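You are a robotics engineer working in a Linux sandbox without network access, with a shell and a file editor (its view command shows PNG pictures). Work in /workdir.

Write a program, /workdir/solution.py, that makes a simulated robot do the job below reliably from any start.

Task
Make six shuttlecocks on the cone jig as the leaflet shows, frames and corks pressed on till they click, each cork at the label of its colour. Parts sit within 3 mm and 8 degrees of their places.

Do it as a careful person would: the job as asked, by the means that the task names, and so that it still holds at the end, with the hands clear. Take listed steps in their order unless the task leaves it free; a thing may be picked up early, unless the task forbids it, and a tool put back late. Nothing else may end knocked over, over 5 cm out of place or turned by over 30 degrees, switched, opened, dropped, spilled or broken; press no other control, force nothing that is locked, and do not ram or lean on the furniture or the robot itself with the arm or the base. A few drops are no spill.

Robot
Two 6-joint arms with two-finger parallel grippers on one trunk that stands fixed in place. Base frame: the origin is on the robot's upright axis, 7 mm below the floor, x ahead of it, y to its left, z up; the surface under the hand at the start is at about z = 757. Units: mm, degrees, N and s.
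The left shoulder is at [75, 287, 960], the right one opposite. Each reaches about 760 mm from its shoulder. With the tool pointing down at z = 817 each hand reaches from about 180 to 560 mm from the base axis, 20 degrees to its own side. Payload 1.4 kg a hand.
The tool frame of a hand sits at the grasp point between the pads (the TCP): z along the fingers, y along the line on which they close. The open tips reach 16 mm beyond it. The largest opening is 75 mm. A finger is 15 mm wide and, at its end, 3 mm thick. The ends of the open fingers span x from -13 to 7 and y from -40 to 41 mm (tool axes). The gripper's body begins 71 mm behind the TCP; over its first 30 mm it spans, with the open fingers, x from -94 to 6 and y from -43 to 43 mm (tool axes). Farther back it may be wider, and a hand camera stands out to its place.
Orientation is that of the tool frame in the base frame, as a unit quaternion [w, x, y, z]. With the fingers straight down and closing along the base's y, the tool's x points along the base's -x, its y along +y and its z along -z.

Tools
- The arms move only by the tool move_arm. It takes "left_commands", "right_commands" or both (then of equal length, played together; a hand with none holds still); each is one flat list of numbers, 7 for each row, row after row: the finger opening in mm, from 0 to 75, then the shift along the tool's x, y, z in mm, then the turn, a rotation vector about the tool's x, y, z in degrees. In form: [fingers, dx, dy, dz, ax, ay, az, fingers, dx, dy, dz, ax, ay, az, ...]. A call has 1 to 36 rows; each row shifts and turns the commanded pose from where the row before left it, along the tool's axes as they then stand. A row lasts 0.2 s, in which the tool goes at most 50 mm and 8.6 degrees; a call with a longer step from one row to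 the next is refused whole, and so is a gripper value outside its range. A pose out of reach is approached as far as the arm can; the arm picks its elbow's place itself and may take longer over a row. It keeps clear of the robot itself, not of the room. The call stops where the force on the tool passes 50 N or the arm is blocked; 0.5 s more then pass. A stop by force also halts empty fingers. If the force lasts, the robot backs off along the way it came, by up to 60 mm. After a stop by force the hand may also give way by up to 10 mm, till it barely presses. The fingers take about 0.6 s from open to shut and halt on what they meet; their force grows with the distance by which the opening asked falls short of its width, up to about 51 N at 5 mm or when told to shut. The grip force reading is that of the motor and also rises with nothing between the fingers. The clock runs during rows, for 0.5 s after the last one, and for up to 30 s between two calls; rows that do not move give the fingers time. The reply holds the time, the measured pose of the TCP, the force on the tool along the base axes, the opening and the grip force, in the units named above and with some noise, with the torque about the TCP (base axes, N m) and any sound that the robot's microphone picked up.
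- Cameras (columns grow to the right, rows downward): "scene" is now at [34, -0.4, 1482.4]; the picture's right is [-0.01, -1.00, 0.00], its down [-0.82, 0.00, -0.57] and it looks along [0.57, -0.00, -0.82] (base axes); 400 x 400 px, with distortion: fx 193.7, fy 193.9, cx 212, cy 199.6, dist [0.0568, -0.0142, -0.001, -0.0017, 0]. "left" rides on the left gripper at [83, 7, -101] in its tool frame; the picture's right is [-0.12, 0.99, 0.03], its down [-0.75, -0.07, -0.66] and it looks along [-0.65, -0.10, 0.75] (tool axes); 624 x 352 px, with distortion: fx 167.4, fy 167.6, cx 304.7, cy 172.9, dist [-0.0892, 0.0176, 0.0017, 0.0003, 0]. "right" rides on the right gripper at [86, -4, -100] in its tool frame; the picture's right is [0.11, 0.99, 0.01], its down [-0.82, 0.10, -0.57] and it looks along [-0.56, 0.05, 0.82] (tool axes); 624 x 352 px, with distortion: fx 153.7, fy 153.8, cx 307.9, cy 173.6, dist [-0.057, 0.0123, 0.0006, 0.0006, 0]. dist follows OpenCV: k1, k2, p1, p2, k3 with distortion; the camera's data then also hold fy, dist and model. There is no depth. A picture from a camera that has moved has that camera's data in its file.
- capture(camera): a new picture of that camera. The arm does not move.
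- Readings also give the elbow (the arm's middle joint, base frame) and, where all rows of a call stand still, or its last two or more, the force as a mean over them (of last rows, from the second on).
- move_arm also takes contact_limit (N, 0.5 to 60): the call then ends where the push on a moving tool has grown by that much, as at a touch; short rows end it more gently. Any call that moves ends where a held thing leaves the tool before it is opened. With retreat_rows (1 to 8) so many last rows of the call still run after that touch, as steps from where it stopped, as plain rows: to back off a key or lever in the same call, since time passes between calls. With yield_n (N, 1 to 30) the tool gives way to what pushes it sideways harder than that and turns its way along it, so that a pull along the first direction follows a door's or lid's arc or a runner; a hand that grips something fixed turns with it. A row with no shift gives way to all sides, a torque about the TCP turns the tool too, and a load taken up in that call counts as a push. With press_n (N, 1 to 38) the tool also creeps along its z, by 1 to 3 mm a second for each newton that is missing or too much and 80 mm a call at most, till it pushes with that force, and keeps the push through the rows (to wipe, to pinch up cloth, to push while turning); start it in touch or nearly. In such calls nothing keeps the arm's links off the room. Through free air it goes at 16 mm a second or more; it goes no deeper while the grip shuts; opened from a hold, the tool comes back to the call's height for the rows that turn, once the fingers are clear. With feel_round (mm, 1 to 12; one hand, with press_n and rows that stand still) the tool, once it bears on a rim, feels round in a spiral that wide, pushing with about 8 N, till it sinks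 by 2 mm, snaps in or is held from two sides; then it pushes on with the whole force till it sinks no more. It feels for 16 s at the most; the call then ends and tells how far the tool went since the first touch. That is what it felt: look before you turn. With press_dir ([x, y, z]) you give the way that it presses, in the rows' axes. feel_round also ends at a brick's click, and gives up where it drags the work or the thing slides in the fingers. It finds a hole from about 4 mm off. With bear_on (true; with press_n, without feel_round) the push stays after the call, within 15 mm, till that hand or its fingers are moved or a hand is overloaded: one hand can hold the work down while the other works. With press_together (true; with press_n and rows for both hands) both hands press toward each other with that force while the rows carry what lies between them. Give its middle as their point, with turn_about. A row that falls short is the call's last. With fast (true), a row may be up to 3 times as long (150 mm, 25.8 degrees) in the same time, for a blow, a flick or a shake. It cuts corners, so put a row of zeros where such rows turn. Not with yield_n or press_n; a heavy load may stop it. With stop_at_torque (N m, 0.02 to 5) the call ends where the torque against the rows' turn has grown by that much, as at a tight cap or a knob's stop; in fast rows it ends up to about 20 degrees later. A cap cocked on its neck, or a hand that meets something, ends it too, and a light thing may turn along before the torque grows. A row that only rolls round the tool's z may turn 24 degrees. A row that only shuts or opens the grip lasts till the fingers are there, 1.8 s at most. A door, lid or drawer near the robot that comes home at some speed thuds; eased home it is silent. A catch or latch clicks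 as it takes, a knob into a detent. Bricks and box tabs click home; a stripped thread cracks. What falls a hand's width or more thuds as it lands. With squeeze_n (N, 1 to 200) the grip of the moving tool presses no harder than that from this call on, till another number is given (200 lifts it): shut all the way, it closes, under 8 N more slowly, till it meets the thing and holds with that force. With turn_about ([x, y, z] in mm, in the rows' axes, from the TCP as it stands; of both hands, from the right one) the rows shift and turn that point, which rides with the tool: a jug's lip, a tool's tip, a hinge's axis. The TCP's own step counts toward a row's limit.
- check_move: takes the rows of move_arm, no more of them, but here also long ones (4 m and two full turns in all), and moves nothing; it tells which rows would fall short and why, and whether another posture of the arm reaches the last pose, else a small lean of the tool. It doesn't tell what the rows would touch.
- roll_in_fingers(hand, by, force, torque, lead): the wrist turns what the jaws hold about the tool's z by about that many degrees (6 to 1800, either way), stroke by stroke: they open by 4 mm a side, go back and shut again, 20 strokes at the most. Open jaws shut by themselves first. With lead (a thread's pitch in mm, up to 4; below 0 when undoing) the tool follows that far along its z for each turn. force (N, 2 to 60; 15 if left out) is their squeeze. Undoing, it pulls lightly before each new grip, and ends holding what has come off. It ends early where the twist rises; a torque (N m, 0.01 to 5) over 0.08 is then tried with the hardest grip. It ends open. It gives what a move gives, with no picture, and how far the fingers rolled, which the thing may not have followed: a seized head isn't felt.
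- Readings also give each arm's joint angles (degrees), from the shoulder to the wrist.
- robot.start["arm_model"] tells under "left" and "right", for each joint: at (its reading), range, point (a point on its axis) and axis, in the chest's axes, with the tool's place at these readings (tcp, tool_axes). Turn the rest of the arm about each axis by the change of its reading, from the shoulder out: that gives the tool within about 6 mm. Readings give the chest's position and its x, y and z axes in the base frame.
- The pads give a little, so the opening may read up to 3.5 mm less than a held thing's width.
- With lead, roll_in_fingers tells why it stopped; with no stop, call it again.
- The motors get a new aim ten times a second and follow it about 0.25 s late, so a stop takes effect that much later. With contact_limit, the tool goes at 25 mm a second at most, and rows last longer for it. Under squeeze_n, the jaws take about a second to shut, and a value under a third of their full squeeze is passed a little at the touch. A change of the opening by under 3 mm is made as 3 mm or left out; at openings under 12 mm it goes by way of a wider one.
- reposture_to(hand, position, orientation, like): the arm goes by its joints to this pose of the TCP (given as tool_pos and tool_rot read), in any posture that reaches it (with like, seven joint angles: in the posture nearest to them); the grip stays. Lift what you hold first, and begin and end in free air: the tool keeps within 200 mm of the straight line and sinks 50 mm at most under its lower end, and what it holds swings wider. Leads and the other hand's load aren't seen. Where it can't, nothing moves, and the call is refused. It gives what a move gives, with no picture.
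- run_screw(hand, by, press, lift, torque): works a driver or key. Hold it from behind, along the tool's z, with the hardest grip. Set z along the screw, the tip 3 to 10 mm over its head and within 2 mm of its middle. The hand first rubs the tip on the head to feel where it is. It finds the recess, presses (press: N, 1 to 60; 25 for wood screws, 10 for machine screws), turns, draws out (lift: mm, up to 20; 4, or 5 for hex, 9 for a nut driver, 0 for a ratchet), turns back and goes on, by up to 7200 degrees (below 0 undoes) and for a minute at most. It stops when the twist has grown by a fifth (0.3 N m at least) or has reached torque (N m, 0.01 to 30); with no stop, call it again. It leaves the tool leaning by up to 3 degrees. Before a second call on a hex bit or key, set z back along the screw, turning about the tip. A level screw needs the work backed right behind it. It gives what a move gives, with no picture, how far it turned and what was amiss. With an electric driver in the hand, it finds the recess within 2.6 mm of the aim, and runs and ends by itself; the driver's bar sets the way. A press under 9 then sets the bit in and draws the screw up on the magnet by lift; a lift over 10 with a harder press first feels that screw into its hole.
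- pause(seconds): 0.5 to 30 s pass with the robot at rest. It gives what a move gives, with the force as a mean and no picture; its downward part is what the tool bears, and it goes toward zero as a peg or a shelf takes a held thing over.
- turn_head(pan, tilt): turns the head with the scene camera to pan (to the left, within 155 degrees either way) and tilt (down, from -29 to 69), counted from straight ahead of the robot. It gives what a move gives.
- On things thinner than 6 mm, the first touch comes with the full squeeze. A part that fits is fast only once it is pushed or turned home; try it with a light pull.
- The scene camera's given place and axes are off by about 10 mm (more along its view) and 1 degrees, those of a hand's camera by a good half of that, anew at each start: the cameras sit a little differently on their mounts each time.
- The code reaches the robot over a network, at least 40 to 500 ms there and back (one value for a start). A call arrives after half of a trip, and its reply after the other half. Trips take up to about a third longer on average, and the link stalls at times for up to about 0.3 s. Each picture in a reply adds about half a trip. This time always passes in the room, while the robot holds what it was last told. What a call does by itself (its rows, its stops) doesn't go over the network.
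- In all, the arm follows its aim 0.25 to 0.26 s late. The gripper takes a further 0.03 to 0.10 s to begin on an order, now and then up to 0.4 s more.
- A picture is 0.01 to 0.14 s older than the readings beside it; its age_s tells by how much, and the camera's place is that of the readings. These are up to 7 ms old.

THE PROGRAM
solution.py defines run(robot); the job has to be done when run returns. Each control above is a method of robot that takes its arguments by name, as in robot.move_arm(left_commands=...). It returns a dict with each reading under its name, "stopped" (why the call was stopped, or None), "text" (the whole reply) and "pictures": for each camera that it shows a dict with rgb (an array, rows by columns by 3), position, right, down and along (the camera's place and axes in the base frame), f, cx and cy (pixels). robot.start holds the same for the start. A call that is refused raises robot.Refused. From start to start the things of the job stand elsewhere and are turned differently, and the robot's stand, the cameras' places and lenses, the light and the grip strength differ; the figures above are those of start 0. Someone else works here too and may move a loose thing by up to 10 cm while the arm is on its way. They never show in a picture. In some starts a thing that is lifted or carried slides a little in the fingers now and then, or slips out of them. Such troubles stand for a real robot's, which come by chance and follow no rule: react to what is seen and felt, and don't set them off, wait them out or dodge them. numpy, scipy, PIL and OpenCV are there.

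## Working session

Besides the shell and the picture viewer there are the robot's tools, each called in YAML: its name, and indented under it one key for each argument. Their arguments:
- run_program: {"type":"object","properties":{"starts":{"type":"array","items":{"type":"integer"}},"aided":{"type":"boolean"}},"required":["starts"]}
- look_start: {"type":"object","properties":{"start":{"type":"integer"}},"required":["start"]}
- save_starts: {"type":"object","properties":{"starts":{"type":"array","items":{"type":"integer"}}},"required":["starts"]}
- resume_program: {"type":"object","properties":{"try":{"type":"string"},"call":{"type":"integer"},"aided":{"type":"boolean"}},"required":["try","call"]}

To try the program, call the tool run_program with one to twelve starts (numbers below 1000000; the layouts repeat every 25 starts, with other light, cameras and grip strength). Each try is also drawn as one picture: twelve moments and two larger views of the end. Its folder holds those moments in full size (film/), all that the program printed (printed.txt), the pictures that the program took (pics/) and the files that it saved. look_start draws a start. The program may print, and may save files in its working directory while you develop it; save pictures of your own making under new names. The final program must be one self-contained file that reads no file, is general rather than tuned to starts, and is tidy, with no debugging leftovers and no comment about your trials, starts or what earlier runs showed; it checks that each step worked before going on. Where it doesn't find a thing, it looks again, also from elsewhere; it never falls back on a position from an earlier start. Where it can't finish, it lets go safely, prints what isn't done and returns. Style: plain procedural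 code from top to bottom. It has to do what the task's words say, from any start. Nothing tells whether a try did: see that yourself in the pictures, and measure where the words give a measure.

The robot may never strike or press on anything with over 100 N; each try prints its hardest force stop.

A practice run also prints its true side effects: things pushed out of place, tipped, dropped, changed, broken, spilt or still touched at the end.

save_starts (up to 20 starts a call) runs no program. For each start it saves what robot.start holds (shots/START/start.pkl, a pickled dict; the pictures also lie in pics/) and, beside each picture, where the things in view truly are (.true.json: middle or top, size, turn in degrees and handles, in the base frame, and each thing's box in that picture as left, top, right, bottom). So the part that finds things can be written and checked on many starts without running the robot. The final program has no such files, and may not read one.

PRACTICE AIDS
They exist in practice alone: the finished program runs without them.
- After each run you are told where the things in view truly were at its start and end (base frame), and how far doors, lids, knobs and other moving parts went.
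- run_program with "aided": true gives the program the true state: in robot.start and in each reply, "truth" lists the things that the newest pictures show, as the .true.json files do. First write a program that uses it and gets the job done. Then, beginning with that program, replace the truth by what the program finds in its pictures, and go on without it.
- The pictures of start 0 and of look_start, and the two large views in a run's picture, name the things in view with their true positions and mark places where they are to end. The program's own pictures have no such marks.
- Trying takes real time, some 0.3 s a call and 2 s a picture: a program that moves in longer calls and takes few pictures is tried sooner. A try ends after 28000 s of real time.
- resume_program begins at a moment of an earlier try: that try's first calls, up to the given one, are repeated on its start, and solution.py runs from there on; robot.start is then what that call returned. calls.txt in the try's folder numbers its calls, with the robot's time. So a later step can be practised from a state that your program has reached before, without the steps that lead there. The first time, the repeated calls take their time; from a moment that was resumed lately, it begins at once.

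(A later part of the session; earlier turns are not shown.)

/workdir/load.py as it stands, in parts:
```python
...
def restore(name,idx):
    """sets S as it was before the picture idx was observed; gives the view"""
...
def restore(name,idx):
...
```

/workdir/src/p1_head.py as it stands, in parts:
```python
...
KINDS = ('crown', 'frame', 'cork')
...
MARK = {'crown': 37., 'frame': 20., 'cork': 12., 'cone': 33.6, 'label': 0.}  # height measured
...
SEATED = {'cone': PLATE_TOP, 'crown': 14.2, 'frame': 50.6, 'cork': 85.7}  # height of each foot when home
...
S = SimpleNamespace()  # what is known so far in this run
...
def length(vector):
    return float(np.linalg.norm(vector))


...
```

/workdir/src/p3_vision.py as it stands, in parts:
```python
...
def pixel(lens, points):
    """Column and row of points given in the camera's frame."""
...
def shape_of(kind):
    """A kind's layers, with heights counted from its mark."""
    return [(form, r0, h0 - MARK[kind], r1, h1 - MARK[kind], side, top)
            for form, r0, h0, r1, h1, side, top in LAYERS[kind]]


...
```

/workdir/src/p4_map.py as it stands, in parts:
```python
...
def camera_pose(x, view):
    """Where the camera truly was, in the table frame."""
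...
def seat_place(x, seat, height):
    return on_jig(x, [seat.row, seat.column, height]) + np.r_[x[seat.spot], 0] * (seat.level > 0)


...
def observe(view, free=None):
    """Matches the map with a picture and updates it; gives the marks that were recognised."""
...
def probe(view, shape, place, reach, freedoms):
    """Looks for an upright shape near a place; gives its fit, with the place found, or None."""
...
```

```bash
cd /workdir && cat src/p6_move.py src/p7_plan.py
```

```text
# ---------------------------------------------------------------- moving

def command(hand, aims, step=40., **options):
    """Leads the commanded pose through aims in the base frame; tells whether it got there."""
    rows = []
    place, axes = S.aim[hand]
    for goal, goal_axes in aims:
        count = int(max(length(goal - place) / step, np.degrees(length(turn_of(axes.T @ goal_axes))) / 8)) + 1
        for left in range(count, 0, -1):
            shift = np.round((goal - place) @ axes / left, 1)  # the robot rounds rows like this
            turn = np.round(np.degrees(turn_of(axes.T @ goal_axes)) / left, 2)
            rows.append([S.opening[hand], *shift, *turn])
            place, axes = place + axes @ shift, axes @ rot(np.radians(turn))
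    S.aim[hand] = place, axes
    for first in range(0, len(rows), 36):
        numbers = np.ravel(rows[first:first + 36]).tolist()
        try:
            S.reply = S.robot.move_arm(**{hand + '_commands': numbers}, **options)
        except S.robot.Refused:
            S.reply = dict(S.reply, stopped='refused', text='')
        S.clicks += any(sound in S.reply['text'].partition('heard')[2] for sound in ('snap', 'click'))
        if S.reply['stopped'] or 'out of reach' in S.reply['text']:
            S.aim[hand], S.astray[hand] = read_pose(hand, S.reply), True
            return False
    return True


def shiver(hand, q, count=14):
    """A dying shake about the joint angles q, which takes the friction's slack out of the joints."""
    return [forward(hand, q + SHIVER * (-1) ** i * share) for i, share in enumerate(np.linspace(1, 0, count))]


def move(hand, *poses, step=40., fine=False):
    """Moves through poses in the table frame, in free air; tells whether nothing held it back."""
    aims = [as_read(hand, *pose) for pose in poses]
    arrived = command(hand, aims + (shiver(hand, inverse(hand, *aims[-1])[0]) if fine else aims[-1:]), step)
    if fine:
        (place, axes), (read_place, read_axes) = S.aim[hand], read_pose(hand, S.reply)
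        if length(read_place - place) > 9:
            say('HELD BACK', read_place - place)
            S.astray[hand] = True
            return False
        gain = np.clip(length(read_place - place) / 8, .4, 1)
        S.aim[hand] = place + gain * (read_place - place), rot(gain * turn_of(read_axes @ axes.T)) @ axes
    return arrived


def glide(hand, way):
    """Aims that shift the tool on a straight line, each joint led by what its friction holds back."""
    place, axes = S.aim[hand]
    shares = np.linspace(0, 1, int(length(way) / 2.5) + 2)
    angles = np.array([inverse(hand, place + share * way, axes)[0] for share in shares])
    lead = FRICTION * np.tanh((angles[1] - angles[0]) / np.radians(.05))
    return [forward(hand, q + lead) for q in angles[1:]]


def strain(hand, q, point, force):
    """How far each soft joint has to be commanded past q to exert a force at a point of the tool."""
    place, axes = forward(hand, q)
    return force @ jacobian(hand, q, place + axes @ point)[:3] / STIFFNESS


def touch_down(hand, pose, point):
    """Lowers the tool toward a pose till a point of it rests lightly on what is there."""
    q = joints_for(hand, *pose)[0]
    resting = q + strain(hand, q, point, -1.1 * UP)
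    command(hand, glide(hand, forward(hand, q)[0] - S.aim[hand][0]) + shiver(hand, resting, 10))


def sink(hand, pose):
    """Lowers the tool to a pose without a shake, which would make a light part under it walk away."""
    command(hand, glide(hand, as_read(hand, *pose)[0] - S.aim[hand][0]))
    for _ in range(3):
        short = tool_pose(hand)[0][2] - pose[0][2]
        if short > .4:
            command(hand, [raised(S.aim[hand], -short - .5)] * 2)


def set_opening(hand, opening, **options):
    S.opening[hand] = float(opening)
    command(hand, [S.aim[hand]] * 3, **options)


def shut(hand, squeeze):
    """Closes the fingers gently, and only then squeezes; gives the pose at which they took hold."""
    set_opening(hand, 0., squeeze_n=10.)
    pose = tool_pose(hand)
    set_opening(hand, 0., squeeze_n=squeeze)
    return pose


# ---------------------------------------------------------------- planning

def raised(pose, height):
    return pose[0] + height * UP, pose[1]


def tilt_of(axes):
    return np.degrees(np.arctan2(-axes[2, 0], -axes[2, 2]))


def yaw_of(axes):
    return np.degrees(np.arctan2(-axes[0, 1], axes[1, 1]))


def stack_top(seat):
    if not seat.level:
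        return PLATE_TOP + MARK['cone']
    return SEATED[KINDS[seat.level - 1]] + HEIGHT[KINDS[seat.level - 1]]


def posts(ignore=()):
    """What stands on the table and the jig, as rows of x, y, foot radius, top radius, height."""
    rows = [[*S.x[part.spot], RADIUS[part.kind], max(.62 * RADIUS[part.kind], 11.), HEIGHT[part.kind]]
            for part in S.parts if not any(part is other for other in ignore)]
    rows += [[*seat_place(S.x, seat, 0.)[:2], 35., 18., stack_top(seat)] for seat in S.seats
             if not any(seat is other for other in ignore)]
    rows += [[*place[:2], 35., 30., 60.] for place in S.strays]
    return np.array(rows) * np.r_[1, 1, [S.x[SCALE]] * 3]


def room_around(points, ignore=()):
    """How far points are from the parts, the jig, the leaflet, the wall and the robot's deck."""
    x, y, z = points.T
    px, py, foot, top, height = posts(ignore).T[..., None]
    beside = np.hypot(x - px, y - py) - foot + (foot - top) * np.clip(z / height, 0, 1)
    gaps = [np.hypot(np.maximum(beside, 0), np.maximum(z - height, 0)).min(0)]
    on_plate = (points - on_jig(S.x, np.r_[PLATE_MIDDLE, 0])) @ rot([0, 0, S.x[JIG][2]])
    gaps.append((np.abs(on_plate) - np.r_[PLATE_HALF, PLATE_TOP] * S.x[SCALE]).max(1))
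    gaps.append(inland(points)[:, 1] + WALL_GAP)
    gaps.append(np.maximum(x - 160, z - 100))
    if S.leaflet:
        behind, along, _ = ((points - S.leaflet.foot) @ S.leaflet.axes).T
        gaps.append(np.max([z * np.sin(LEAFLET_LEAN) - behind * np.cos(LEAFLET_LEAN), behind - 220,
                            np.abs(along) - S.leaflet.half_width], 0) - 4)
    return np.min(gaps, 0)


def camera_ball(hand):
    place, axes = mount_of(hand, S.x[ARM[hand]][MOUNT])
    return np.r_[place - 6 * axes[:, 2], 12.]


def hand_balls(hand, opening):
    """Balls that stand for the gripper and its camera: x, y, z in the tool frame, and radius."""
    finger = [(0, 1.5, 12, 2), (3, 4, -12, 4), (-28, 2, -12, 3), (-50, 3, -39, 3), (-4, 15, -52, 10)]
    body = [(x, 43, z, 2) for x in (-94, -44, 6) for z in (-71, -110, -160)]
    half = np.vstack([np.add(finger, [0, opening / 2, 0, 0]), body])
    camera = camera_ball(hand)
    return np.vstack([half, half * [1, -1, 1, 1], [(6, 0, -71, 2), (45, 0, -120, 12)],
                      camera + np.outer([-8, 0, 8], [0, 1, 0, 0])])


def clearance(hand, pose, opening, ignore=()):
    balls = hand_balls(hand, opening)
    return (room_around(pose[0] + balls[:, :3] @ pose[1].T, ignore) - balls[:, 3]).min()


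def grip_pose(hand, kind, foot, tilt, yaw):
    """The tool's pose for holding an upright part; higher if the camera would meet the table."""
    axes = tool_axes(yaw, tilt)
    ahead = np.interp(tilt, [0, 10, 20, 32, 45, 55], [7, 5, 3, 1.5, .3, -.5]) - (kind == 'frame')
    tips = foot + TIP_HEIGHT[kind] * S.x[SCALE] * UP - ahead * rot([0, 0, np.radians(yaw)])[:, 0]
    pose = tips - axes @ TIP_CORNER, axes
    return raised(pose, np.clip(-camera_height(hand, pose), 0, TIP_RISE[kind] * S.x[SCALE]))


def camera_height(hand, pose):
    ball = camera_ball(hand)
    return pose[0][2] + pose[1][2] @ ball[:3] - ball[3]


def best_yaw(hand, kind, foot, tilt, ignore):
    """The cost and the yaw of the best way to hold a part here with this tilt."""
    best = np.inf, 0.
    for swing in (0, 15, -15, 30, -30, 45, -45, 60, -60, 75, -75):
        cost = abs(swing) * (.03 + tilt / 300)
        if cost >= best[0]:
            break
        yaw = bearing(hand, foot) + swing
        pose = grip_pose(hand, kind, foot, tilt, yaw)
        spare = min(spare_reach(hand, *raised(pose, height)) for height in (0, 20))
        if spare < 2:
            if spare > -100 and not swing:
                break
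            continue
        room = clearance(hand, pose, OPEN_WIDTH[kind] * S.x[SCALE], ignore)
        if room > 4 and camera_height(hand, pose) > -4:
            cost += .7 * max(16 - room, 0) + .25 * max(26 - spare, 0) + .7 * max(12 - spare, 0)
            best = min(best, (cost, yaw))
    return best


def ways_to(kind, foot, ignore, most_tilt):
    """For each hand and tilt that can hold a part here: the cost and the yaw."""
    ways = {}
    for hand in HANDS:
        distance = length((foot - shoulder(hand))[:2])
        for tilt in range(12 if distance > 230 else 0, most_tilt + 1, 4):
            if distance < 520 + 4.5 * tilt:
                cost, yaw = best_yaw(hand, kind, foot, tilt, ignore)
                if cost < np.inf:
                    ways[hand, tilt] = cost + (tilt - 14) ** 2 / 60, yaw
    return ways


def ways_to_part(part):
    return ways_to(part.kind, part_place(S.x, part), [part], 60)


def ways_to_seat(seat):
    kind = KINDS[seat.level]
    ways = ways_to(kind, seat_place(S.x, seat, SEATED[kind]), [seat], 52)
    least = min((tilt for _, tilt in ways), default=0)
    return {key: way for key, way in ways.items() if key[1] <= max(32, least + 4)}


def direct_ways(part, picks, drops):
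    """The costs of the grips that serve for taking and for fitting, unless two grips do much better."""
    costs = {key: picks[key][0] + drops[key][0] for key in picks if key in drops}
    return {key: cost for key, cost in costs.items()
            if part.relays or cost < min(picks.values())[0] + 2 * min(drops.values())[0] + RELAY_COST}


def suits(part, seat):
    return part.kind != 'cork' or colour_of(part.hue) == colour_of(S.label_hues[seat.column])


def choose(parts, seats):
    """Shares the parts out to the seats; gives the first part, its seat, and the ways to both."""
    if not parts:
        return None
    picks, drops = [ways_to_part(part) for part in parts], [ways_to_seat(seat) for seat in seats]
    costs = np.full((len(parts), len(seats)), 1e4)
    for i, j in np.ndindex(costs.shape):
        if suits(parts[i], seats[j]):
            costs[i, j] = min(direct_ways(parts[i], picks[i], drops[j]).values(), default=60. if picks[i] else 300.)
            costs[i, j] += 100 * (parts[i].failures + seats[j].failures)
    i, j = min(zip(*linear_sum_assignment(costs)), key=lambda pair: costs[pair] - seats[pair[1]].row)
    return (parts[i], seats[j], picks[i], drops[j]) if costs[i, j] < 1e4 else None


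def free_spots(part, grip, next_grip):
    """Bare places and yaws, best first, to set a part down with one hand and tilt for another to take."""
    grid = mesh(np.arange(260, 620, 20), np.arange(-420, 361, 20), 0.)
    grid = grid[inland(grid).min(-1) > RADIUS[part.kind] + 35]
    room = room_around(grid + 5 * UP, [part]) - RADIUS[part.kind]
    awkward = sum(np.maximum(np.abs(np.linalg.norm((grid - shoulder(hand))[:, :2], axis=1) - 400) - 70, 0)
                  for hand, _ in (grip, next_grip))
    costs = awkward / 8 + np.maximum(60 - room, 0) / 4 + np.linalg.norm(grid[:, :2] - S.x[part.spot], axis=1) / 60
    options = []
    for index in [index for index in np.argsort(costs) if room[index] > 15][:120]:
        if len(options) > 2 and costs[index] > min(options)[0]:
            break
        (cost, yaw), (next_cost, _) = (best_yaw(hand, part.kind, grid[index], tilt, [part])
                                       for hand, tilt in (grip, next_grip))
        if cost + next_cost < np.inf:
            options.append((costs[index] + cost + next_cost, index, yaw))
    return [(grid[index], yaw) for _, index, yaw in sorted(options)[:3]]


def off_wall(hand, pose):
    """The pose, shifted sideways as far as it takes to keep the hand off the wall."""
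    balls = hand_balls(hand, max(S.opening[hand], S.reply[hand + '_opening']))
    room = (inland(pose[0] + balls[:, :3] @ pose[1].T)[:, 1] - balls[:, 3]).min()
    return pose[0] + [0, min(room, 0), 0], pose[1]


def aloft(hand, place, yaw, tilt):
    """A pose over a place, high enough to pass over everything and leaning as its reach needs."""
    for lean in np.arange(tilt, tilt + 45, 3):
        axes = tool_axes(yaw, lean)
        below = max(18., -camera_height(hand, (np.zeros(3), axes)), -axes[2] @ S.held.foot if S.held else 0)
        pose = off_wall(hand, (np.r_[place[:2], max(place[2], posts()[:, 4].max() + below + 30)], axes))
        if spare_reach(hand, *pose) > 4:
            return pose
        if lean > max(tilt, 30):
            place = place + 10 * unit(np.r_[(shoulder(hand) - place)[:2], 0])
    return pose


def viewing_pose(hand, part, tilt, yaw):
    """A pose over a part's grip, drawn back as far as it takes to get all of the part into the picture."""
    foot, ahead = part_place(S.x, part), rot([0, 0, np.radians(yaw)])[:, 0]
    pose = grip_pose(hand, part.kind, foot, tilt, yaw)
    height = max(35., 75 - pose[0][2], HEIGHT[part.kind] + 45 - camera_height(hand, pose))
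    (place, axes), step = raised(pose, height), -5 * ahead - (height - 35) / 8 * UP
    if spare_reach(hand, place, axes) < 5:
        place = place - 12 * rot([0, 0, np.radians(bearing(hand, place))])[:, 0]
    eye, turn = mount_of(hand, S.x[ARM[hand]][MOUNT])
    for _ in range(5):
        rim = ((foot - (RADIUS[part.kind] + 4) * ahead - place) @ axes - eye) @ turn
        if in_picture(S.lens[hand], rim) or clearance(hand, (place + step, axes), S.opening[hand], [part]) < 6:
            break
        place = place + step
    return off_wall(hand, (place, axes))


def viewpoints(place):
    """Hands and poses from which a place can be seen well, the nearest hand first."""
    poses = [(hand, aloft(hand, place, bearing(hand, place) + swing, tilt))
             for hand in sorted(HANDS, key=lambda hand: length((place - shoulder(hand))[:2]))
             for swing, tilt in ((0, 24), (25, 34), (-25, 44))]
    return [(hand, pose) for hand, pose in poses
            if spare_reach(hand, *pose) > 4 and clearance(hand, pose, 75.) > 12 and length((pose[0] - place)[:2]) < 60]


def route(hand, goal):
    """Poses that lead up, over everything and round the leaflet, and down to the goal."""
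    def polar(pose):
        swing = bearing(hand, pose[0])
        return np.array([length((pose[0] - shoulder(hand))[:2]), swing, pose[0][2],
                         (yaw_of(pose[1]) - swing + 180) % 360 - 180, tilt_of(pose[1])])

    start, end = polar(tool_pose(hand)), polar(goal)
    count = int(max(np.abs(end - start) / [35, 4, 35, 6, 6])) + 2
    poses = []
    for index, (radius, swing, height, yaw, tilt) in enumerate(np.linspace(start, end, count)):
        for back in range(0, 200 if 0 < index < count - 1 else 1, 15):
            place = shoulder(hand) * [1, 1, 0] + rot([0, 0, np.radians(swing)]) @ [radius - back, 0, height]
            pose = aloft(hand, place, swing + yaw, tilt)
            if clearance(hand, pose, 60.) > 12 or radius - back < 350:
                break
        poses.append(pose)
    return poses + [goal]
```

```bash
cd /workdir && cat src/p5_scene.py; cat fall.py; cat dev.py xr.py xdrop.py x33.py load.py
```

```text
# ---------------------------------------------------------------- overview from the head camera

def table_points(view, height):
    """For every pixel, the point at this height over the table that it shows."""
    eye, axes = camera_pose(S.x, view)
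    ways = view.lens.rays @ axes.T
    return eye[:2] + ways[..., :2] * (height - eye[2]) / np.minimum(ways[..., 2:], -.01)


def sample(view, image, points):
    """The values that an image of this view has at points in the table frame."""
    eye, axes = camera_pose(S.x, view)
    u, v = np.moveaxis(pixel(view.lens, (points - eye) @ axes), -1, 0)
    return ndimage.map_coordinates(image.astype(np.float32), [v, u], order=1, mode='nearest')


def mesh(xs, ys, height):
    return np.stack(np.meshgrid(xs, ys, [height], indexing='ij'), -1)[:, :, 0]


def greenness_of(view):
    """How green each pixel is, from 0 for grey to 1 for the table, and the table's colour."""
    def green(rgb):
        return np.log(rgb[..., 1] ** 2 / rgb[..., 0] / rgb[..., 2])

    x, y = np.moveaxis(table_points(view, 0.), -1, 0)
    smooth = blur(view.rgb, .8) + 1
    middle = smooth[(x > 280) & (x < 700) & (y > -550) & (y < 350)]
    colour, grey = np.median(middle, 0), np.percentile(green(middle), 12)
    return (green(smooth) - grey) / (green(colour) - grey), colour


def split_table(view):
    """Masks of the bare green table and of its whole top, and the table's colour."""
    greenness, colour = greenness_of(view)
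    within = inland(table_points(view, 0.)).min(-1) > 4
    bare = within & (greenness > .55) & (blur(view.rgb[..., 1], .8) > .2 * colour[1])
    blobs, _ = ndimage.label(ndimage.binary_opening(bare, iterations=2))
    largest = blobs == np.argmax(np.bincount(blobs.ravel())[1:]) + 1
    top = np.zeros(bare.shape, np.uint8)
    cv2.fillConvexPoly(top, cv2.convexHull(cv2.findNonZero(largest.astype(np.uint8))), 1)
    return bare & (top > 0), top > 0, colour


def find_jig(view):
    """Enters the dark plate in the map; tells whether its cones and labels are seen there."""
    greenness, colour = greenness_of(view)
    dark = np.clip(1 - greenness, 0, 1) * (blur(view.rgb[..., 1], .8) < 1.2 * colour[1])
    grid = mesh(np.arange(150, 900, 4), np.arange(-480, 500, 4), PLATE_TOP)
    plan, options = sample(view, dark, grid), []
    for turn in np.radians(np.arange(-20, 21, 2)):
        for scale in np.arange(.88, 1.15, .03):
            points = mesh(np.arange(-200, 201, 4), np.arange(-220, 221, 4), 0) @ rot([0, 0, turn]) / scale
            beyond = (np.abs(points[..., :2]) - PLATE_HALF).max(-1)
            model = np.float32(beyond < 0)
            _, score, _, (column, row) = cv2.minMaxLoc(cv2.matchTemplate(plan - .42, model, cv2.TM_CCORR))
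            options.append((score, turn, scale, *grid[row + 50, column + 55, :2]))
    _, turn, scale, *middle = max(options)
    S.x[SCALE], S.x[JIG] = scale, np.r_[middle - rot([0, 0, turn])[:2, :2] @ PLATE_MIDDLE, turn]
    return sum(mark.found for mark in match_marks(view, free_pixels(view))) >= 6


def inland(points):
    """How far points lie inside the table's near edge and inside its left edge."""
    return (points[..., :2] - S.corner) @ S.table_axes * [1, -1]


def find_edges(view):
    """Notes the table's near left corner and the directions of its edges."""
    def edge(points, steps):
        profile = sample(view, greenness, middle + points).mean(1)
        fall = profile[:-4] - profile[4:]
        return fall.max(), steps[2 + np.argmax(fall)]

    greenness, middle, options = np.clip(greenness_of(view)[0], 0, 1.2), np.r_[S.x[JIG][:2], 0], []
    nearer, leftward = np.arange(-120, -400, -3), np.arange(220, 560, 3)
    for turn in np.radians(np.arange(-14, 14.1, .5)):
        axes = rot([0, 0, turn])
        near = edge(mesh(nearer, np.arange(-520, 250, 12), 0) @ axes.T, nearer)
        left = edge(mesh(np.arange(-160, 280, 10), leftward, 0).swapaxes(0, 1) @ axes.T, leftward)
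        options.append((near[0] + left[0], turn, near[1], left[1]))
    _, turn, *corner = max(options)
    S.table_axes = rot([0, 0, turn])[:2, :2]
    S.corner = middle[:2] + S.table_axes @ corner


def on_leaflet(along, height):
    return S.leaflet.foot + S.leaflet.axes @ [height * np.tan(LEAFLET_LEAN), along, height]


def find_leaflet(view, bare, pale):
    """Notes the foot line and the width of the standing leaflet."""
    blobs, _ = ndimage.label(ndimage.binary_opening(ndimage.binary_fill_holes(pale), np.ones((3, 25))))
    sheet = blobs == np.argmax(np.bincount(blobs.ravel(), minlength=2)[1:]) + 1
    columns = np.flatnonzero(sheet.any(0))
    foot = table_points(view, 0.)[len(sheet) - 1 - np.argmax(sheet[::-1, columns], 0), columns]
    pairs = [(a, b) for a in foot[::4] for b in foot[::4] if a[1] - b[1] > 150]
    if not pairs:
        return
    foot = foot[max((np.abs((foot - a) @ unit((b - a)[::-1] * [1, -1])) < 7 for a, b in pairs), key=np.sum)]
    slope = np.polyfit(foot[:, 1], foot[:, 0], 1)[0]
    S.leaflet = SimpleNamespace(foot=np.r_[foot.mean(0), 0], axes=rot([0, 0, -np.arctan(slope)]))
    steps, ends = np.arange(150, 270, 2), []
    for side in (1, -1):
        points = np.array([[on_leaflet(side * along, height) for height in range(6, 110, 4)] for along in steps])
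        green = sample(view, bare, points).mean(1)
        ends.append(side * steps[np.argmin(np.cumsum(np.minimum(green, .6) - .15))])
    S.leaflet.foot, S.leaflet.half_width = on_leaflet(np.mean(ends), 0), (ends[0] - ends[1]) / 2


def find_surroundings(view):
    find_edges(view)
    bare, top, colour = split_table(view)
    find_leaflet(view, bare, top & ~bare & (blur(view.rgb[..., 0], .6) > 1.25 * colour[0]))


def whiteness(view):
    """How much paler than the bare table each pixel is; zero off the table and on the fixtures."""
    bare, top, colour = split_table(view)
    red = view.rgb[..., 0]
    ground = blur(red * bare, 5) / (blur(bare.astype(np.float32), 5) + 1e-3)
    ratio = colour[0] / colour[1]
    greyness = cv2.dilate(blur(red - ratio * view.rgb[..., 1], .8), disc_kernel(1)) / (1 - ratio)
    pale = np.minimum(red - ground, 1.5 * greyness) / np.sqrt(np.maximum(ground, 10) * colour[0])
    free = cv2.erode(top.astype(np.uint8), disc_kernel(1))
    eye, axes = camera_pose(S.x, view)
    plate = [on_jig(S.x, np.r_[PLATE_MIDDLE + PLATE_HALF * [a, b], PLATE_TOP]) for a in (-1, 1) for b in (-1, 1)]
    hide(free, pixel(view.lens, (plate - eye) @ axes), 0)
    for mark in landmarks():
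        if mark.seat:
            hide(free, outline(view.lens, mark.shape, (mark_places(S.x, [mark])[0] - eye) @ axes, axes.T), 1)
    for hand in HANDS:
        place, turn = tool_pose(hand)
        hide(free, pixel(view.lens, (place + hand_balls(hand, S.opening[hand])[:-4, :3] @ turn.T - eye) @ axes), 0)
    if S.leaflet:
        sheet = [on_leaflet(side * S.leaflet.half_width, height) for side in (-1, 1) for height in (0, 290)]
        hide(free, pixel(view.lens, (sheet - eye) @ axes), 1)
    return (np.maximum(pale, 0) * free).astype(np.float32)


def spot_parts(view, pale):
    """Explains the pale blobs of a picture as standing parts; gives (likeness, kind, place)."""
    eye, axes = camera_pose(S.x, view)
    pale, spotted = pale.copy(), []
    for _ in range(40):
        _, peak, _, uv = cv2.minMaxLoc(blur(pale, 2.5))
        if peak < .12:
            break
        padded, options = cv2.copyMakeBorder(pale, 6, 6, 6, 6, cv2.BORDER_CONSTANT), []
        for kind in KINDS:
            shape = shape_of(kind)
            centre = (np.r_[on_level(view, uv, HEIGHT[kind] / 2)[:2], MARK[kind] * S.x[SCALE]] - eye) @ axes
            rows, columns = window(view.lens, outline(view.lens, shape, centre, axes.T), 3)
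            model = template(draw(shape, view.lens.rays[rows, columns], centre, axes.T))
            area = padded[rows.start:rows.stop + 12, columns.start:columns.stop + 12]
            _, likeness, _, shift = cv2.minMaxLoc(cv2.matchTemplate(area, model, cv2.TM_CCOEFF_NORMED))
            gain = cv2.matchTemplate(area, model, cv2.TM_CCORR)[shift[1], shift[0]] / length(model)
            shift = np.array(shift) - 6
            place = on_level(view, pixel(view.lens, centre) + shift, MARK[kind] * S.x[SCALE])
            options.append((gain * likeness, likeness, kind, place, outline(view.lens, shape, centre, axes.T) + shift))
        _, likeness, kind, place, pixels = max(options, key=lambda option: option[0])
        spotted.append((likeness, kind, place))
        hide(pale, pixels, 1)
        cv2.circle(pale, uv, 2, 0, -1)
    return sorted(spotted, key=lambda spot: -spot[0])


LEANINGS = ((0, 360), (20, 45), (40, 24), (106, 15), (145, 24), (180, 360))


def depth_of(kind, axis):
    """How far the lowest point of a part lies under its mark when its axis points this way."""
    rings = [ring for layer in shape_of(kind) for ring in (layer[1:3], layer[3:5])]
    return max(radius * length(axis[:2]) - height * axis[2] for radius, height in rings) * S.x[SCALE]


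def ground_under(places):
    """The points of the jig's plate or of the table that lie under places."""
    on_plate = (places - on_jig(S.x, np.r_[PLATE_MIDDLE, 0])) @ rot([0, 0, S.x[JIG][2]]) / S.x[SCALE]
    return places * [1, 1, 0] + np.outer(np.all(np.abs(on_plate[:, :2]) < PLATE_HALF, 1), PLATE_TOP * S.x[SCALE] * UP)


def unmapped_edges(view):
    """A picture's edges, as vectors toward their pale side, without those of the mapped things."""
    (eye, axes), free, marks = camera_pose(S.x, view), free_pixels(view), landmarks()
    for mark, place in zip(marks, mark_places(S.x, marks)):
        if (mark.part or mark.seat and mark.seat.level) and (place - eye) @ axes[:, 2] > 20:
            hide(free, outline(view.lens, mark.shape, (place - eye) @ axes, axes.T))
    image = np.log(blur(cv2.morphologyEx(view.rgb.min(2), cv2.MORPH_CLOSE, disc_kernel(CL)), SG) + 12)
    slopes = np.dstack(np.gradient(image)[::-1])
    slopes *= (free / np.hypot(np.linalg.norm(slopes, axis=2), G0))[..., None]
    return SimpleNamespace(lens=view.lens, eye=eye, axes=axes, slopes=slopes)
CL,SG,G0=2,1.3,.04

def contour_match(sights, kind, places, axes):
    """How clearly pictures show a part's contour, for each of some places close to one another."""
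    scores = []
    for sight in sights:
        centres = (places - sight.eye) @ sight.axes
        middle = centres.mean(0)
        hull = cv2.convexHull(np.float32(outline(sight.lens, shape_of(kind), middle, sight.axes.T @ axes)))[:, 0]
        sides = np.tile(np.roll(hull, -1, 0) - hull, (3, 1))
        points = np.tile(hull, (3, 1)) + sides * np.repeat([[.17], [.5], [.83]], len(hull), 0)
        points = points + pixel(sight.lens, centres)[:, None] - pixel(sight.lens, middle)
        lengths = np.linalg.norm(sides, axis=1)
        inward = (cv2.remap(sight.slopes, np.float32(points), None, cv2.INTER_LINEAR) * sides[:, ::-1]) @ [-1, 1] / lengths
        scores.append(np.maximum(inward, 0) ** 3 @ lengths / lengths.sum() * (middle[2] > 30))
    return np.mean(scores, 0)


def find_fallen(sights, kind, around, reach):
    """The place and the axes that best explain unmapped edges as a part lying about, and their score."""
    options, near = [], mesh(*[np.arange(-14, 15, 2)] * 2, 0).reshape(-1, 3)
    for tile in mesh(*[np.arange(-reach, reach + 1, 30)] * 2, 0).reshape(-1, 3):
        ground = ground_under(around + tile + near)
        for lean, step in LEANINGS[:1 if kind == 'cork' else None]:
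            for heading in range(0, 360, step):
                axes = rot([0, 0, np.radians(heading)]) @ rot([0, np.radians(lean), 0])
                places = ground + depth_of(kind, axes[:, 2]) * UP
                scores = contour_match(sights, kind, places, axes)
                options.append((scores.max(), places[np.argmax(scores)], axes))
    options.sort(key=lambda option: -option[0])
    return [refine(sights, kind, place, axes) for _, place, axes in options[:12]]


def refine(sights, kind, place, axes):
    def posed(change):
        return place + change[:3], axes @ rot(np.r_[change[3:] / 25, 0])

    def misfit(change):
        place, axes = posed(change)
        return -contour_match(sights, kind, place[None], axes)[0] + 2e-4 * change @ change

    best = minimize(misfit, np.zeros(5), method='Nelder-Mead', options={'initial_simplex': 3 * np.eye(6, 5), 'xatol': .1})
    return (-best.fun, *posed(best.x))
from scipy.optimize import minimize
# ---------------------------------------------------------------- development harness
import pickle, traceback, time
np.set_printoptions(suppress=True, linewidth=200, precision=1)
class Rec:
    def __init__(s, robot):
        s.robot, s.start, s.Refused, s.log, s.truth = robot, robot.start, robot.Refused, [], None
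        s.note('start', {}, robot.start)
    def note(s, name, kw, r):
        d = dict(r); d['pictures'] = {c: {k: v for k, v in p.items() if k != 'rgb'} for c, p in (r.get('pictures') or {}).items()}
        if r.get('truth'): s.truth = r['truth']
        s.log.append((name, kw, d))
        if r.get('stopped'): say('STOP', r['stopped'][:70])
        if name == 'move_arm' and 'out of reach' in r['text']: say('REACH')
        heard = r.get('text', '').partition('heard')[2][:30].split('\n')[0]
        if heard and 'snap' not in heard: say('HEARD', heard)
    def __getattr__(s, name):
        def call(**kw):
            try: r = getattr(s.robot, name)(**kw)
            except s.Refused as e: say('REFUSED', str(e)[:100]); raise
            s.note(name, kw, r); return r
        return call
NOTES, SNAPS = [], {}
def say(*a):
    NOTES.append('[%d] ' % (len(S.robot.log) - 1) + ' '.join('%.2f' % v if isinstance(v, (float, np.floating)) else str(v) for v in a))
_capture = capture
def capture(camera):
    view = _capture(camera)
    SNAPS[len(S.robot.log) - 1] = pickle.dumps({k: v for k, v in vars(S).items() if k not in ('robot', 'lens')})
    return view
def harness(main):
    def run(robot):
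        rec = Rec(robot); t0 = time.time()
        try: main(rec)
        except Exception: NOTES.append(traceback.format_exc()); print(NOTES[-1][-600:])
        say('END', time.time() - t0, time.process_time())
        pickle.dump(rec.log, open('log.pkl', 'wb')); pickle.dump(SNAPS, open('snaps.pkl', 'wb')); open('notes.txt', 'w').write('\n'.join(NOTES) + '\n')
    return run
run = harness(run)
import random
_travel, CARRIES = travel, {}
DROP_AT = {'crown': (2, 5), 'frame': (1, 3, 5), 'cork': (2, 4)}
def travel(hand, goal, fine=True):
    if S.held and length((tool_pose(hand)[0] - goal[0])[:2]) > 80 and goal[0][2] > 85 and not getattr(S, 'nodrop', 0):
        kind = S.held.part.kind; CARRIES[kind] = CARRIES.get(kind, 0) + 1
        if CARRIES[kind] in DROP_AT[kind]:
            real = S.robot.robot; rnd = random.Random(int(S.robot.start['left_tool_pos'][0] * 10) + sum(CARRIES.values()))
            class Dropper:
                Refused = real.Refused
                def __getattr__(s, n): return getattr(real, n)
                def move_arm(s, **kw):
                    rows = np.reshape(kw.get(hand + '_commands', []), (-1, 7))
                    if len(rows) < 18: return real.move_arm(**kw)
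                    k = rnd.randrange(1, max(len(rows) - 15, 3)); rows = rows[:k + 2]; rows[k:, 0] = 75
                    real.move_arm(**{hand + '_commands': rows.ravel().tolist()})
                    r = real.move_arm(**{hand + '_commands': [0, 0, 0, 0, 0, 0, 0]})
                    S.robot.robot = real
                    return dict(r, stopped='staged drop %d' % k)
            S.robot.robot = Dropper(); ok = _travel(hand, goal, fine); S.robot.robot = real
            return ok
    return _travel(hand, goal, fine)
_lose = lose_held
def lose_held(hand):
    kind, place = S.held.part.kind, tool_pose(hand)[0]
    _lose(hand)
    for h, pose in viewpoints(place * [1, 1, 0] + [0, 0, 150])[:2]:
        S.opening[h] = 75.; travel(h, pose); observe(capture(h)); say('DROPVIEW', kind, place)
run = harness(run)
import os; os.environ["OMP_NUM_THREADS"]=os.environ["OPENBLAS_NUM_THREADS"]="1"
import glob
for _f in sorted(glob.glob('/workdir/src/p*.py')): exec(compile(open(_f).read(),_f,'exec'))
from geo import log, shots, save, grid, start
np.set_printoptions(suppress=True,linewidth=200)
KIND={'feather crown':'crown','nylon frame':'frame'}
class Replay:
    def __init__(s,d): s.start=d
    def capture(s,camera): return s.d
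def view_of(d):
    S.robot.d=d; S.reply=d; return capture(list(d['pictures'])[0])
import pickle
def rlog(name): return pickle.load(open(glob.glob(f'/workdir/runs/{name}/log.pkl')[0],'rb'))
def commands(L,h):
    p,R=read_pose(h,L[0][2]); out=[]
    for i,(n,kw,d) in enumerate(L):
        if n=='move_arm' and h+'_commands' in kw:
            for r in np.reshape(kw[h+'_commands'],(-1,7)): p=p+R@r[1:4].round(1); R=R@rot(np.radians(r[4:].round(2)))
            out.append((i,p,R,d))
    return out
def plot(series,w=300,hh=130,title='',ylim=None):
    im=np.full((hh,w,3),255,np.uint8); A=np.concatenate([np.asarray(s,float) for s in series]); lo,hi=ylim or (A.min(),A.max()+1e-9)
    Y=lambda v:int(hh-5-(v-lo)/(hi-lo)*(hh-10))
    cv2.line(im,(0,Y(0)),(w,Y(0)),(200,200,200))
    for s,c in zip(series,[(200,0,0),(0,0,220),(0,150,0),(0,0,0),(200,120,0),(150,0,150)]):
        pts=np.array([[int(3+i*(w-6)/max(len(s)-1,1)),Y(v)] for i,v in enumerate(s)],np.int32); cv2.polylines(im,[pts],False,c,1,cv2.LINE_AA)
        for p in pts: cv2.circle(im,tuple(map(int,p)),1,c,-1)
    cv2.putText(im,'%s %.2f..%.2f'%(title,lo,hi),(3,10),0,.35,(0,0,0)); cv2.rectangle(im,(0,0),(w-1,hh-1),(0,0,0)); return im
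import os
def picfiles(name,L=None):
    D=os.path.dirname(glob.glob(f'/workdir/runs/{name}/log.pkl')[0]); L=L or rlog(name)
    fs=sorted([f for f in glob.glob(D+'/pics/*.png') if '/000_' not in f],key=lambda f:int(f.split('/')[-1].split('_')[0]))
    idx=[i for i,(n,kw,d) in enumerate(L) if n=='capture']
    assert len(idx)==len(fs),(len(idx),len(fs))
    return dict(zip(idx,fs))
def jac(h,q):
    p,R=forward(h,q); return np.array([np.r_[(forward(h,q+d)[0]-p)/1000,turn_of(forward(h,q+d)[1]@R.T)]*1e5 for d in np.eye(6)*1e-5]).T
_C={}
def restore(name,idx):
    """sets S as it was before the picture idx was observed; gives the view"""
    if name not in _C:
        _C.clear(); D=os.path.dirname(glob.glob(f'/workdir/runs/{name}/log.pkl')[0]); L=rlog(name); _C[name]=L,picfiles(name,L),pickle.load(open(D+'/snaps.pkl','rb')); S.lens={}
    L,P,SN=_C[name]
    if idx is None: return sorted(SN)
    vars(S).update(pickle.loads(SN[idx])); keep=S.reply
    d=dict(L[idx][2]); c=L[idx][1]['camera']; d['pictures']={c:dict(d['pictures'][c],rgb=cv2.imread(P[idx])[...,::-1])}
    S.robot=Replay(L[0][2]); S.robot.d=d
    S.reply=next(L[j][2] for j in range(idx,-1,-1) if L[j][0]!='capture'); v=capture(c); S.reply=keep; return v
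cv2.setNumThreads(1)
_restore=restore
def restore(name,idx):
    v=_restore(name,idx)
    if idx is not None:
        S.parts=[p for p in S.parts if getattr(p,'state','standing')=='standing']
        for p in S.parts: p.sightings=getattr(p,'sightings',0); p.base=getattr(p,'base',0); p.relays=getattr(p,'relays',0)
        if isinstance(S.leaflet,tuple): S.leaflet=None
        S.strays=getattr(S,'strays',[])
    return v
```

```bash
cd /workdir && ls runs | tail -15; for r in runs/037*; do echo == $r; grep -n -B2 -A3 'REFIT crown' $r/notes.txt | cut -c1-120 | head -24; done | head -120
```

```text
036_start326
036_start327
036_start328
036_start329
036_start330
036_start331
036_start332
036_start333
036_start334
037_start335
037_start336
037_start337
037_start338
037_start339
037_start340
== runs/037_start335
51-[199] DROPVIEW crown [459.9  60.1 134.6]
52-[208] SEEN -45.00 0.00 0 [1, 1, 0]
53:[208] REFIT crown
54-[217] pick crown left 16 [476.4   1.1] off [ 0.2  0.4 -0.5]
55-[219] BAD WIDTH 31.90 True
56-[230] SEEN -45.00 0.00 0 [1, 1, 0]
57:[230] REFIT crown
58-[238] pick crown left 16 [478.4   0.5] off [-0.7 -0.3  0.9]
59-[240] BAD WIDTH 31.90 True
60-[251] SEEN -45.00 0.00 0 [1, 1, 0]
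61:[251] REFIT crown
62-[260] pick crown left 16 [478.    0.4] off [-0.1  0.  -0.5]
63-[262] BAD WIDTH 31.90 True
64-[273] SEEN -45.00 0.00 0 [1, 1, 0]
== runs/037_start336
41-[143] DROPVIEW crown [481.4  -7.4 101.6]
42-[150] SEEN -45.00 -95.00 0 [1, 1, 1]
43:[150] REFIT crown
44-[158] pick crown left 16 [484.   -6.7] off [-0.5 -0.5  0.1]
45-[161]   held 0.43 [ 0.7 -0.2  0.1]
46-[167]   hover [-0.4 -0.2  8. ]
--
243-[726] SEEN -45.00 0.00 0 [1, 1, 0]
244-[726]   seen -45.00 -95.00 3 [3]
245:[726] REFIT crown
246-[735] pick crown left 12 [463.9  89. ] off [1.3 1.  0.8]
247-[737] BAD WIDTH 30.30 True
248-[740]   seen -45.00 0.00 0 [0]
== runs/037_start337
43-[169] DROPVIEW crown [429.5 191.6 125.2]
44-[176] SEEN -45.00 95.00 0 [1, 1, 0]
45:[176] REFIT crown
46-[184] pick crown left 12 [424.2 123.3] off [ 0.  -0.3 -0.3]
47-[186] BAD WIDTH 30.00 True
48-[189]   seen -45.00 95.00 0 [0]
== runs/037_start338
224-[696]   seen -45.00 0.00 3 [3]
225-[702]   seen -45.00 -95.00 0 [None, 1, 0]
226:[702] REFIT crown
227-[710] pick crown left 16 [488.2  33.4] off [ 0.2  0.5 -0.1]
228-[712] BAD WIDTH 29.60 True
229-[721] SEEN 45.00 -95.00 0 [1, 1, 1]
230:[721] REFIT crown
231-[731] pick crown left 16 [488.2  32.8] off [-0.3 -1.2  0.5]
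232-[733] BAD WIDTH 29.60 True
233-[742] SEEN 45.00 -95.00 0 [1, 1, 1]
234:[742] REFIT crown
235-[751] pick crown left 16 [489.2  31.4] off [ 0.5 -0.6  0.3]
236-[753] BAD WIDTH 29.60 True
237-[762] SEEN 45.00 -95.00 0 [1, 1, 1]
== runs/037_start339
37-[142] DROPVIEW crown [476.3 -25.  136.5]
38-[149] SEEN -45.00 -95.00 0 [1, 1, 0]
39:[149] REFIT crown
40-[155] pick crown right 16 [476.4 -25.8] off [-0.3 -0.8 -0.5]
41-[157] BAD WIDTH 33.30 True
42-[166] SEEN -45.00 -95.00 0 [1, 1, 1]
43:[166] REFIT crown
44-[175] pick crown right 16 [478.2 -24.6] off [0.7 0.6 0.3]
45-[177] BAD WIDTH 33.30 True
46-[186] SEEN -45.00 -95.00 0 [1, 1, 1]
47:[186] REFIT crown
48-[193] pick crown right 16 [480.  -21.6] off [ 0.1 -0.1 -1. ]
49-[195] BAD WIDTH 33.30 True
50-[198]   seen -45.00 -95.00 0 [0]
== runs/037_start340
```

```bash
cd /workdir && cat > t82.py <<'E'
from load import *
import sys
def info(view,seat):
    out=[]
    for level, kind in reversed(list(enumerate(('cone', *KINDS)))):
        solid = [layer for layer in shape_of(kind) if layer[0] not in ('ring', 'ribs')]
        place = seat_place(S.x, seat, SEATED[kind] + MARK[kind])
        m = probe(view, solid, place, 4, 2)
        if m: out.append('%s s%.2f l%.2f d%.1f'%(kind,m.score,m.likeness,length(m.place-place)))
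    return out
ims=[]
for run,at,row,col in (('037_start335',208,-45,0),('037_start336',150,-45,-95),('037_start336',726,-45,0),('037_start337',176,-45,95),('037_start338',721,45,-95),('037_start339',149,-45,-95)):
    idx=[i for i in restore(run,None) if i<=at][-3:]
    for i in idx:
        v=restore(run,i); observe(v); seat=next(s for s in S.seats if s.row==row and s.column==col)
        print(run,i,v.camera,info(v,seat))
        eye,axes=camera_pose(S.x,v); u,w=pixel(v.lens,(seat_place(S.x,seat,35)-eye)@axes).astype(int)
        im=cv2.copyMakeBorder(v.rgb.astype(np.uint8),80,80,80,80,0)[w:w+160,u:u+160]; ims.append(im if im.shape[:2]==(160,160) else np.zeros((160,160,3),np.uint8))
cv2.imwrite('v/a.png',np.vstack([np.hstack(ims[i:i+6]) for i in (0,6,12)])[...,::-1])
E
cat > /tmp/say.py <<'E'
E
python3 -c "
import builtins; builtins.say=lambda *a:None
exec(open('t82.py').read())"
```

```text
037_start335 200 left ['crown s0.38 l-0.06 d2.7', 'cone s0.83 l0.87 d0.3']
037_start335 205 right ['crown s0.34 l0.00 d3.4', 'cone s0.84 l0.86 d0.6']
037_start335 208 right ['cone s0.75 l0.63 d0.5']
037_start336 144 right ['crown s0.68 l0.68 d0.7']
037_start336 147 right ['crown s0.64 l0.65 d0.4']
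037_start336 150 right ['crown s0.62 l0.61 d0.6', 'cone s0.43 l0.15 d6.9']
037_start336 720 left ['crown s0.42 l-0.05 d2.1', 'cone s0.79 l0.54 d0.7']
037_start336 723 left ['crown s0.46 l-0.02 d2.7', 'cone s0.90 l0.78 d0.2']
037_start336 726 left ['crown s0.64 l0.09 d4.5', 'cone s0.87 l0.90 d0.2']
037_start337 170 left ['crown s0.50 l0.02 d4.0', 'cone s0.76 l0.82 d0.1']
037_start337 173 left ['crown s0.57 l0.07 d4.2', 'cone s0.80 l0.81 d0.3']
037_start337 176 left ['frame s0.51 l0.25 d4.9', 'cone s0.67 l0.69 d0.4']
037_start338 715 left ['crown s0.27 l-0.01 d2.6', 'cone s0.85 l0.48 d0.1']
037_start338 718 left ['crown s0.57 l-0.04 d3.1', 'cone s0.93 l0.62 d0.1']
037_start338 721 left ['crown s0.39 l0.00 d3.2', 'cone s0.81 l0.67 d0.2']
037_start339 143 right ['crown s0.32 l-0.23 d1.5', 'cone s0.68 l0.78 d0.1']
037_start339 146 right ['crown s0.26 l-0.08 d3.1', 'cone s0.78 l0.78 d0.1']
037_start339 149 right ['cone s0.74 l0.76 d0.2']
```

View /workdir/v/a.png

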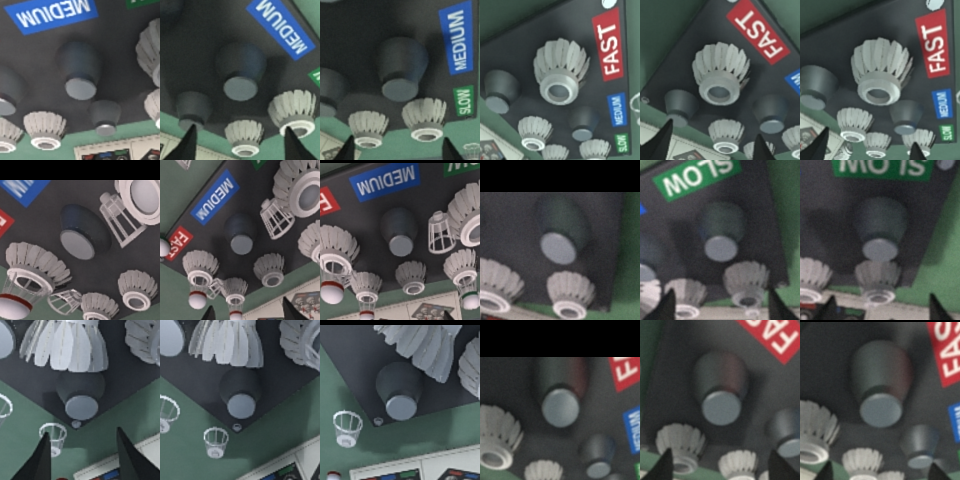

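```bash
cd /workdir && cat > t83.py <<'E'
import builtins; builtins.say=lambda *a:None
from load import *
import sys,re
from multiprocessing import Pool
def one(run):
    out=[]; pics=restore(run,None)
    for line in open(f'runs/{run}/notes.txt'):
        m=re.match(r'\[(\d+)\] +(seen|SEEN) (\S+) (\S+) (\d) (\[.*\])',line)
        if not m: continue
        at,_,row,col,level,levels=m.groups(); levels=eval(levels)
        if len(levels)>1: continue
        i=[i for i in pics if i<=int(at)][-1]
        v=restore(run,i); observe(v); seat=next(s for s in S.seats if s.row==float(row) and s.column==float(col))
        kind=('cone',*KINDS)[int(level)]
        solid = [layer for layer in shape_of(kind) if layer[0] not in ('ring', 'ribs')]
        place = seat_place(S.x, seat, SEATED[kind] + MARK[kind]); m=probe(v,solid,place,4,2)
        c=probe(v,shape_of('cone'),seat_place(S.x,seat,SEATED['cone']+MARK['cone']),4,2)
        if m: out.append((kind,m.score,m.likeness,c.likeness if c else -1,run,i))
    return out
runs=[os.path.basename(r) for r in sorted(glob.glob('runs/03[56]_*'))]
R=sum(Pool(2).map(one,runs),[])
for k in ('cone',*KINDS):
    A=np.array([r[1:4] for r in R if r[0]==k])
    if len(A): print(k,len(A),np.percentile(A,[0,2,10,50,98,100],axis=0).T.round(2))
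E
time python3 t83.py
```

```text
cone 2 [[0.76 0.76 0.77 0.78 0.79 0.79]
 [0.58 0.58 0.58 0.59 0.61 0.61]
 [0.58 0.58 0.58 0.59 0.61 0.61]]
crown 99 [[ 0.43  0.48  0.55  0.67  0.77  0.79]
 [ 0.34  0.38  0.5   0.66  0.74  0.75]
 [-1.   -1.   -1.   -1.    0.2   0.22]]
frame 92 [[ 0.58  0.71  0.79  0.88  0.95  0.96]
 [ 0.38  0.46  0.61  0.72  0.79  0.8 ]
 [-1.   -1.   -1.   -1.   -1.    0.11]]
cork 173 [[ 0.48  0.55  0.65  0.8   0.96  0.96]
 [-0.08  0.23  0.42  0.64  0.83  0.88]
 [-1.   -1.   -1.   -1.   -1.    0.31]]
real	1m32.544s
user	2m55.233s
sys	0m0.484s
```

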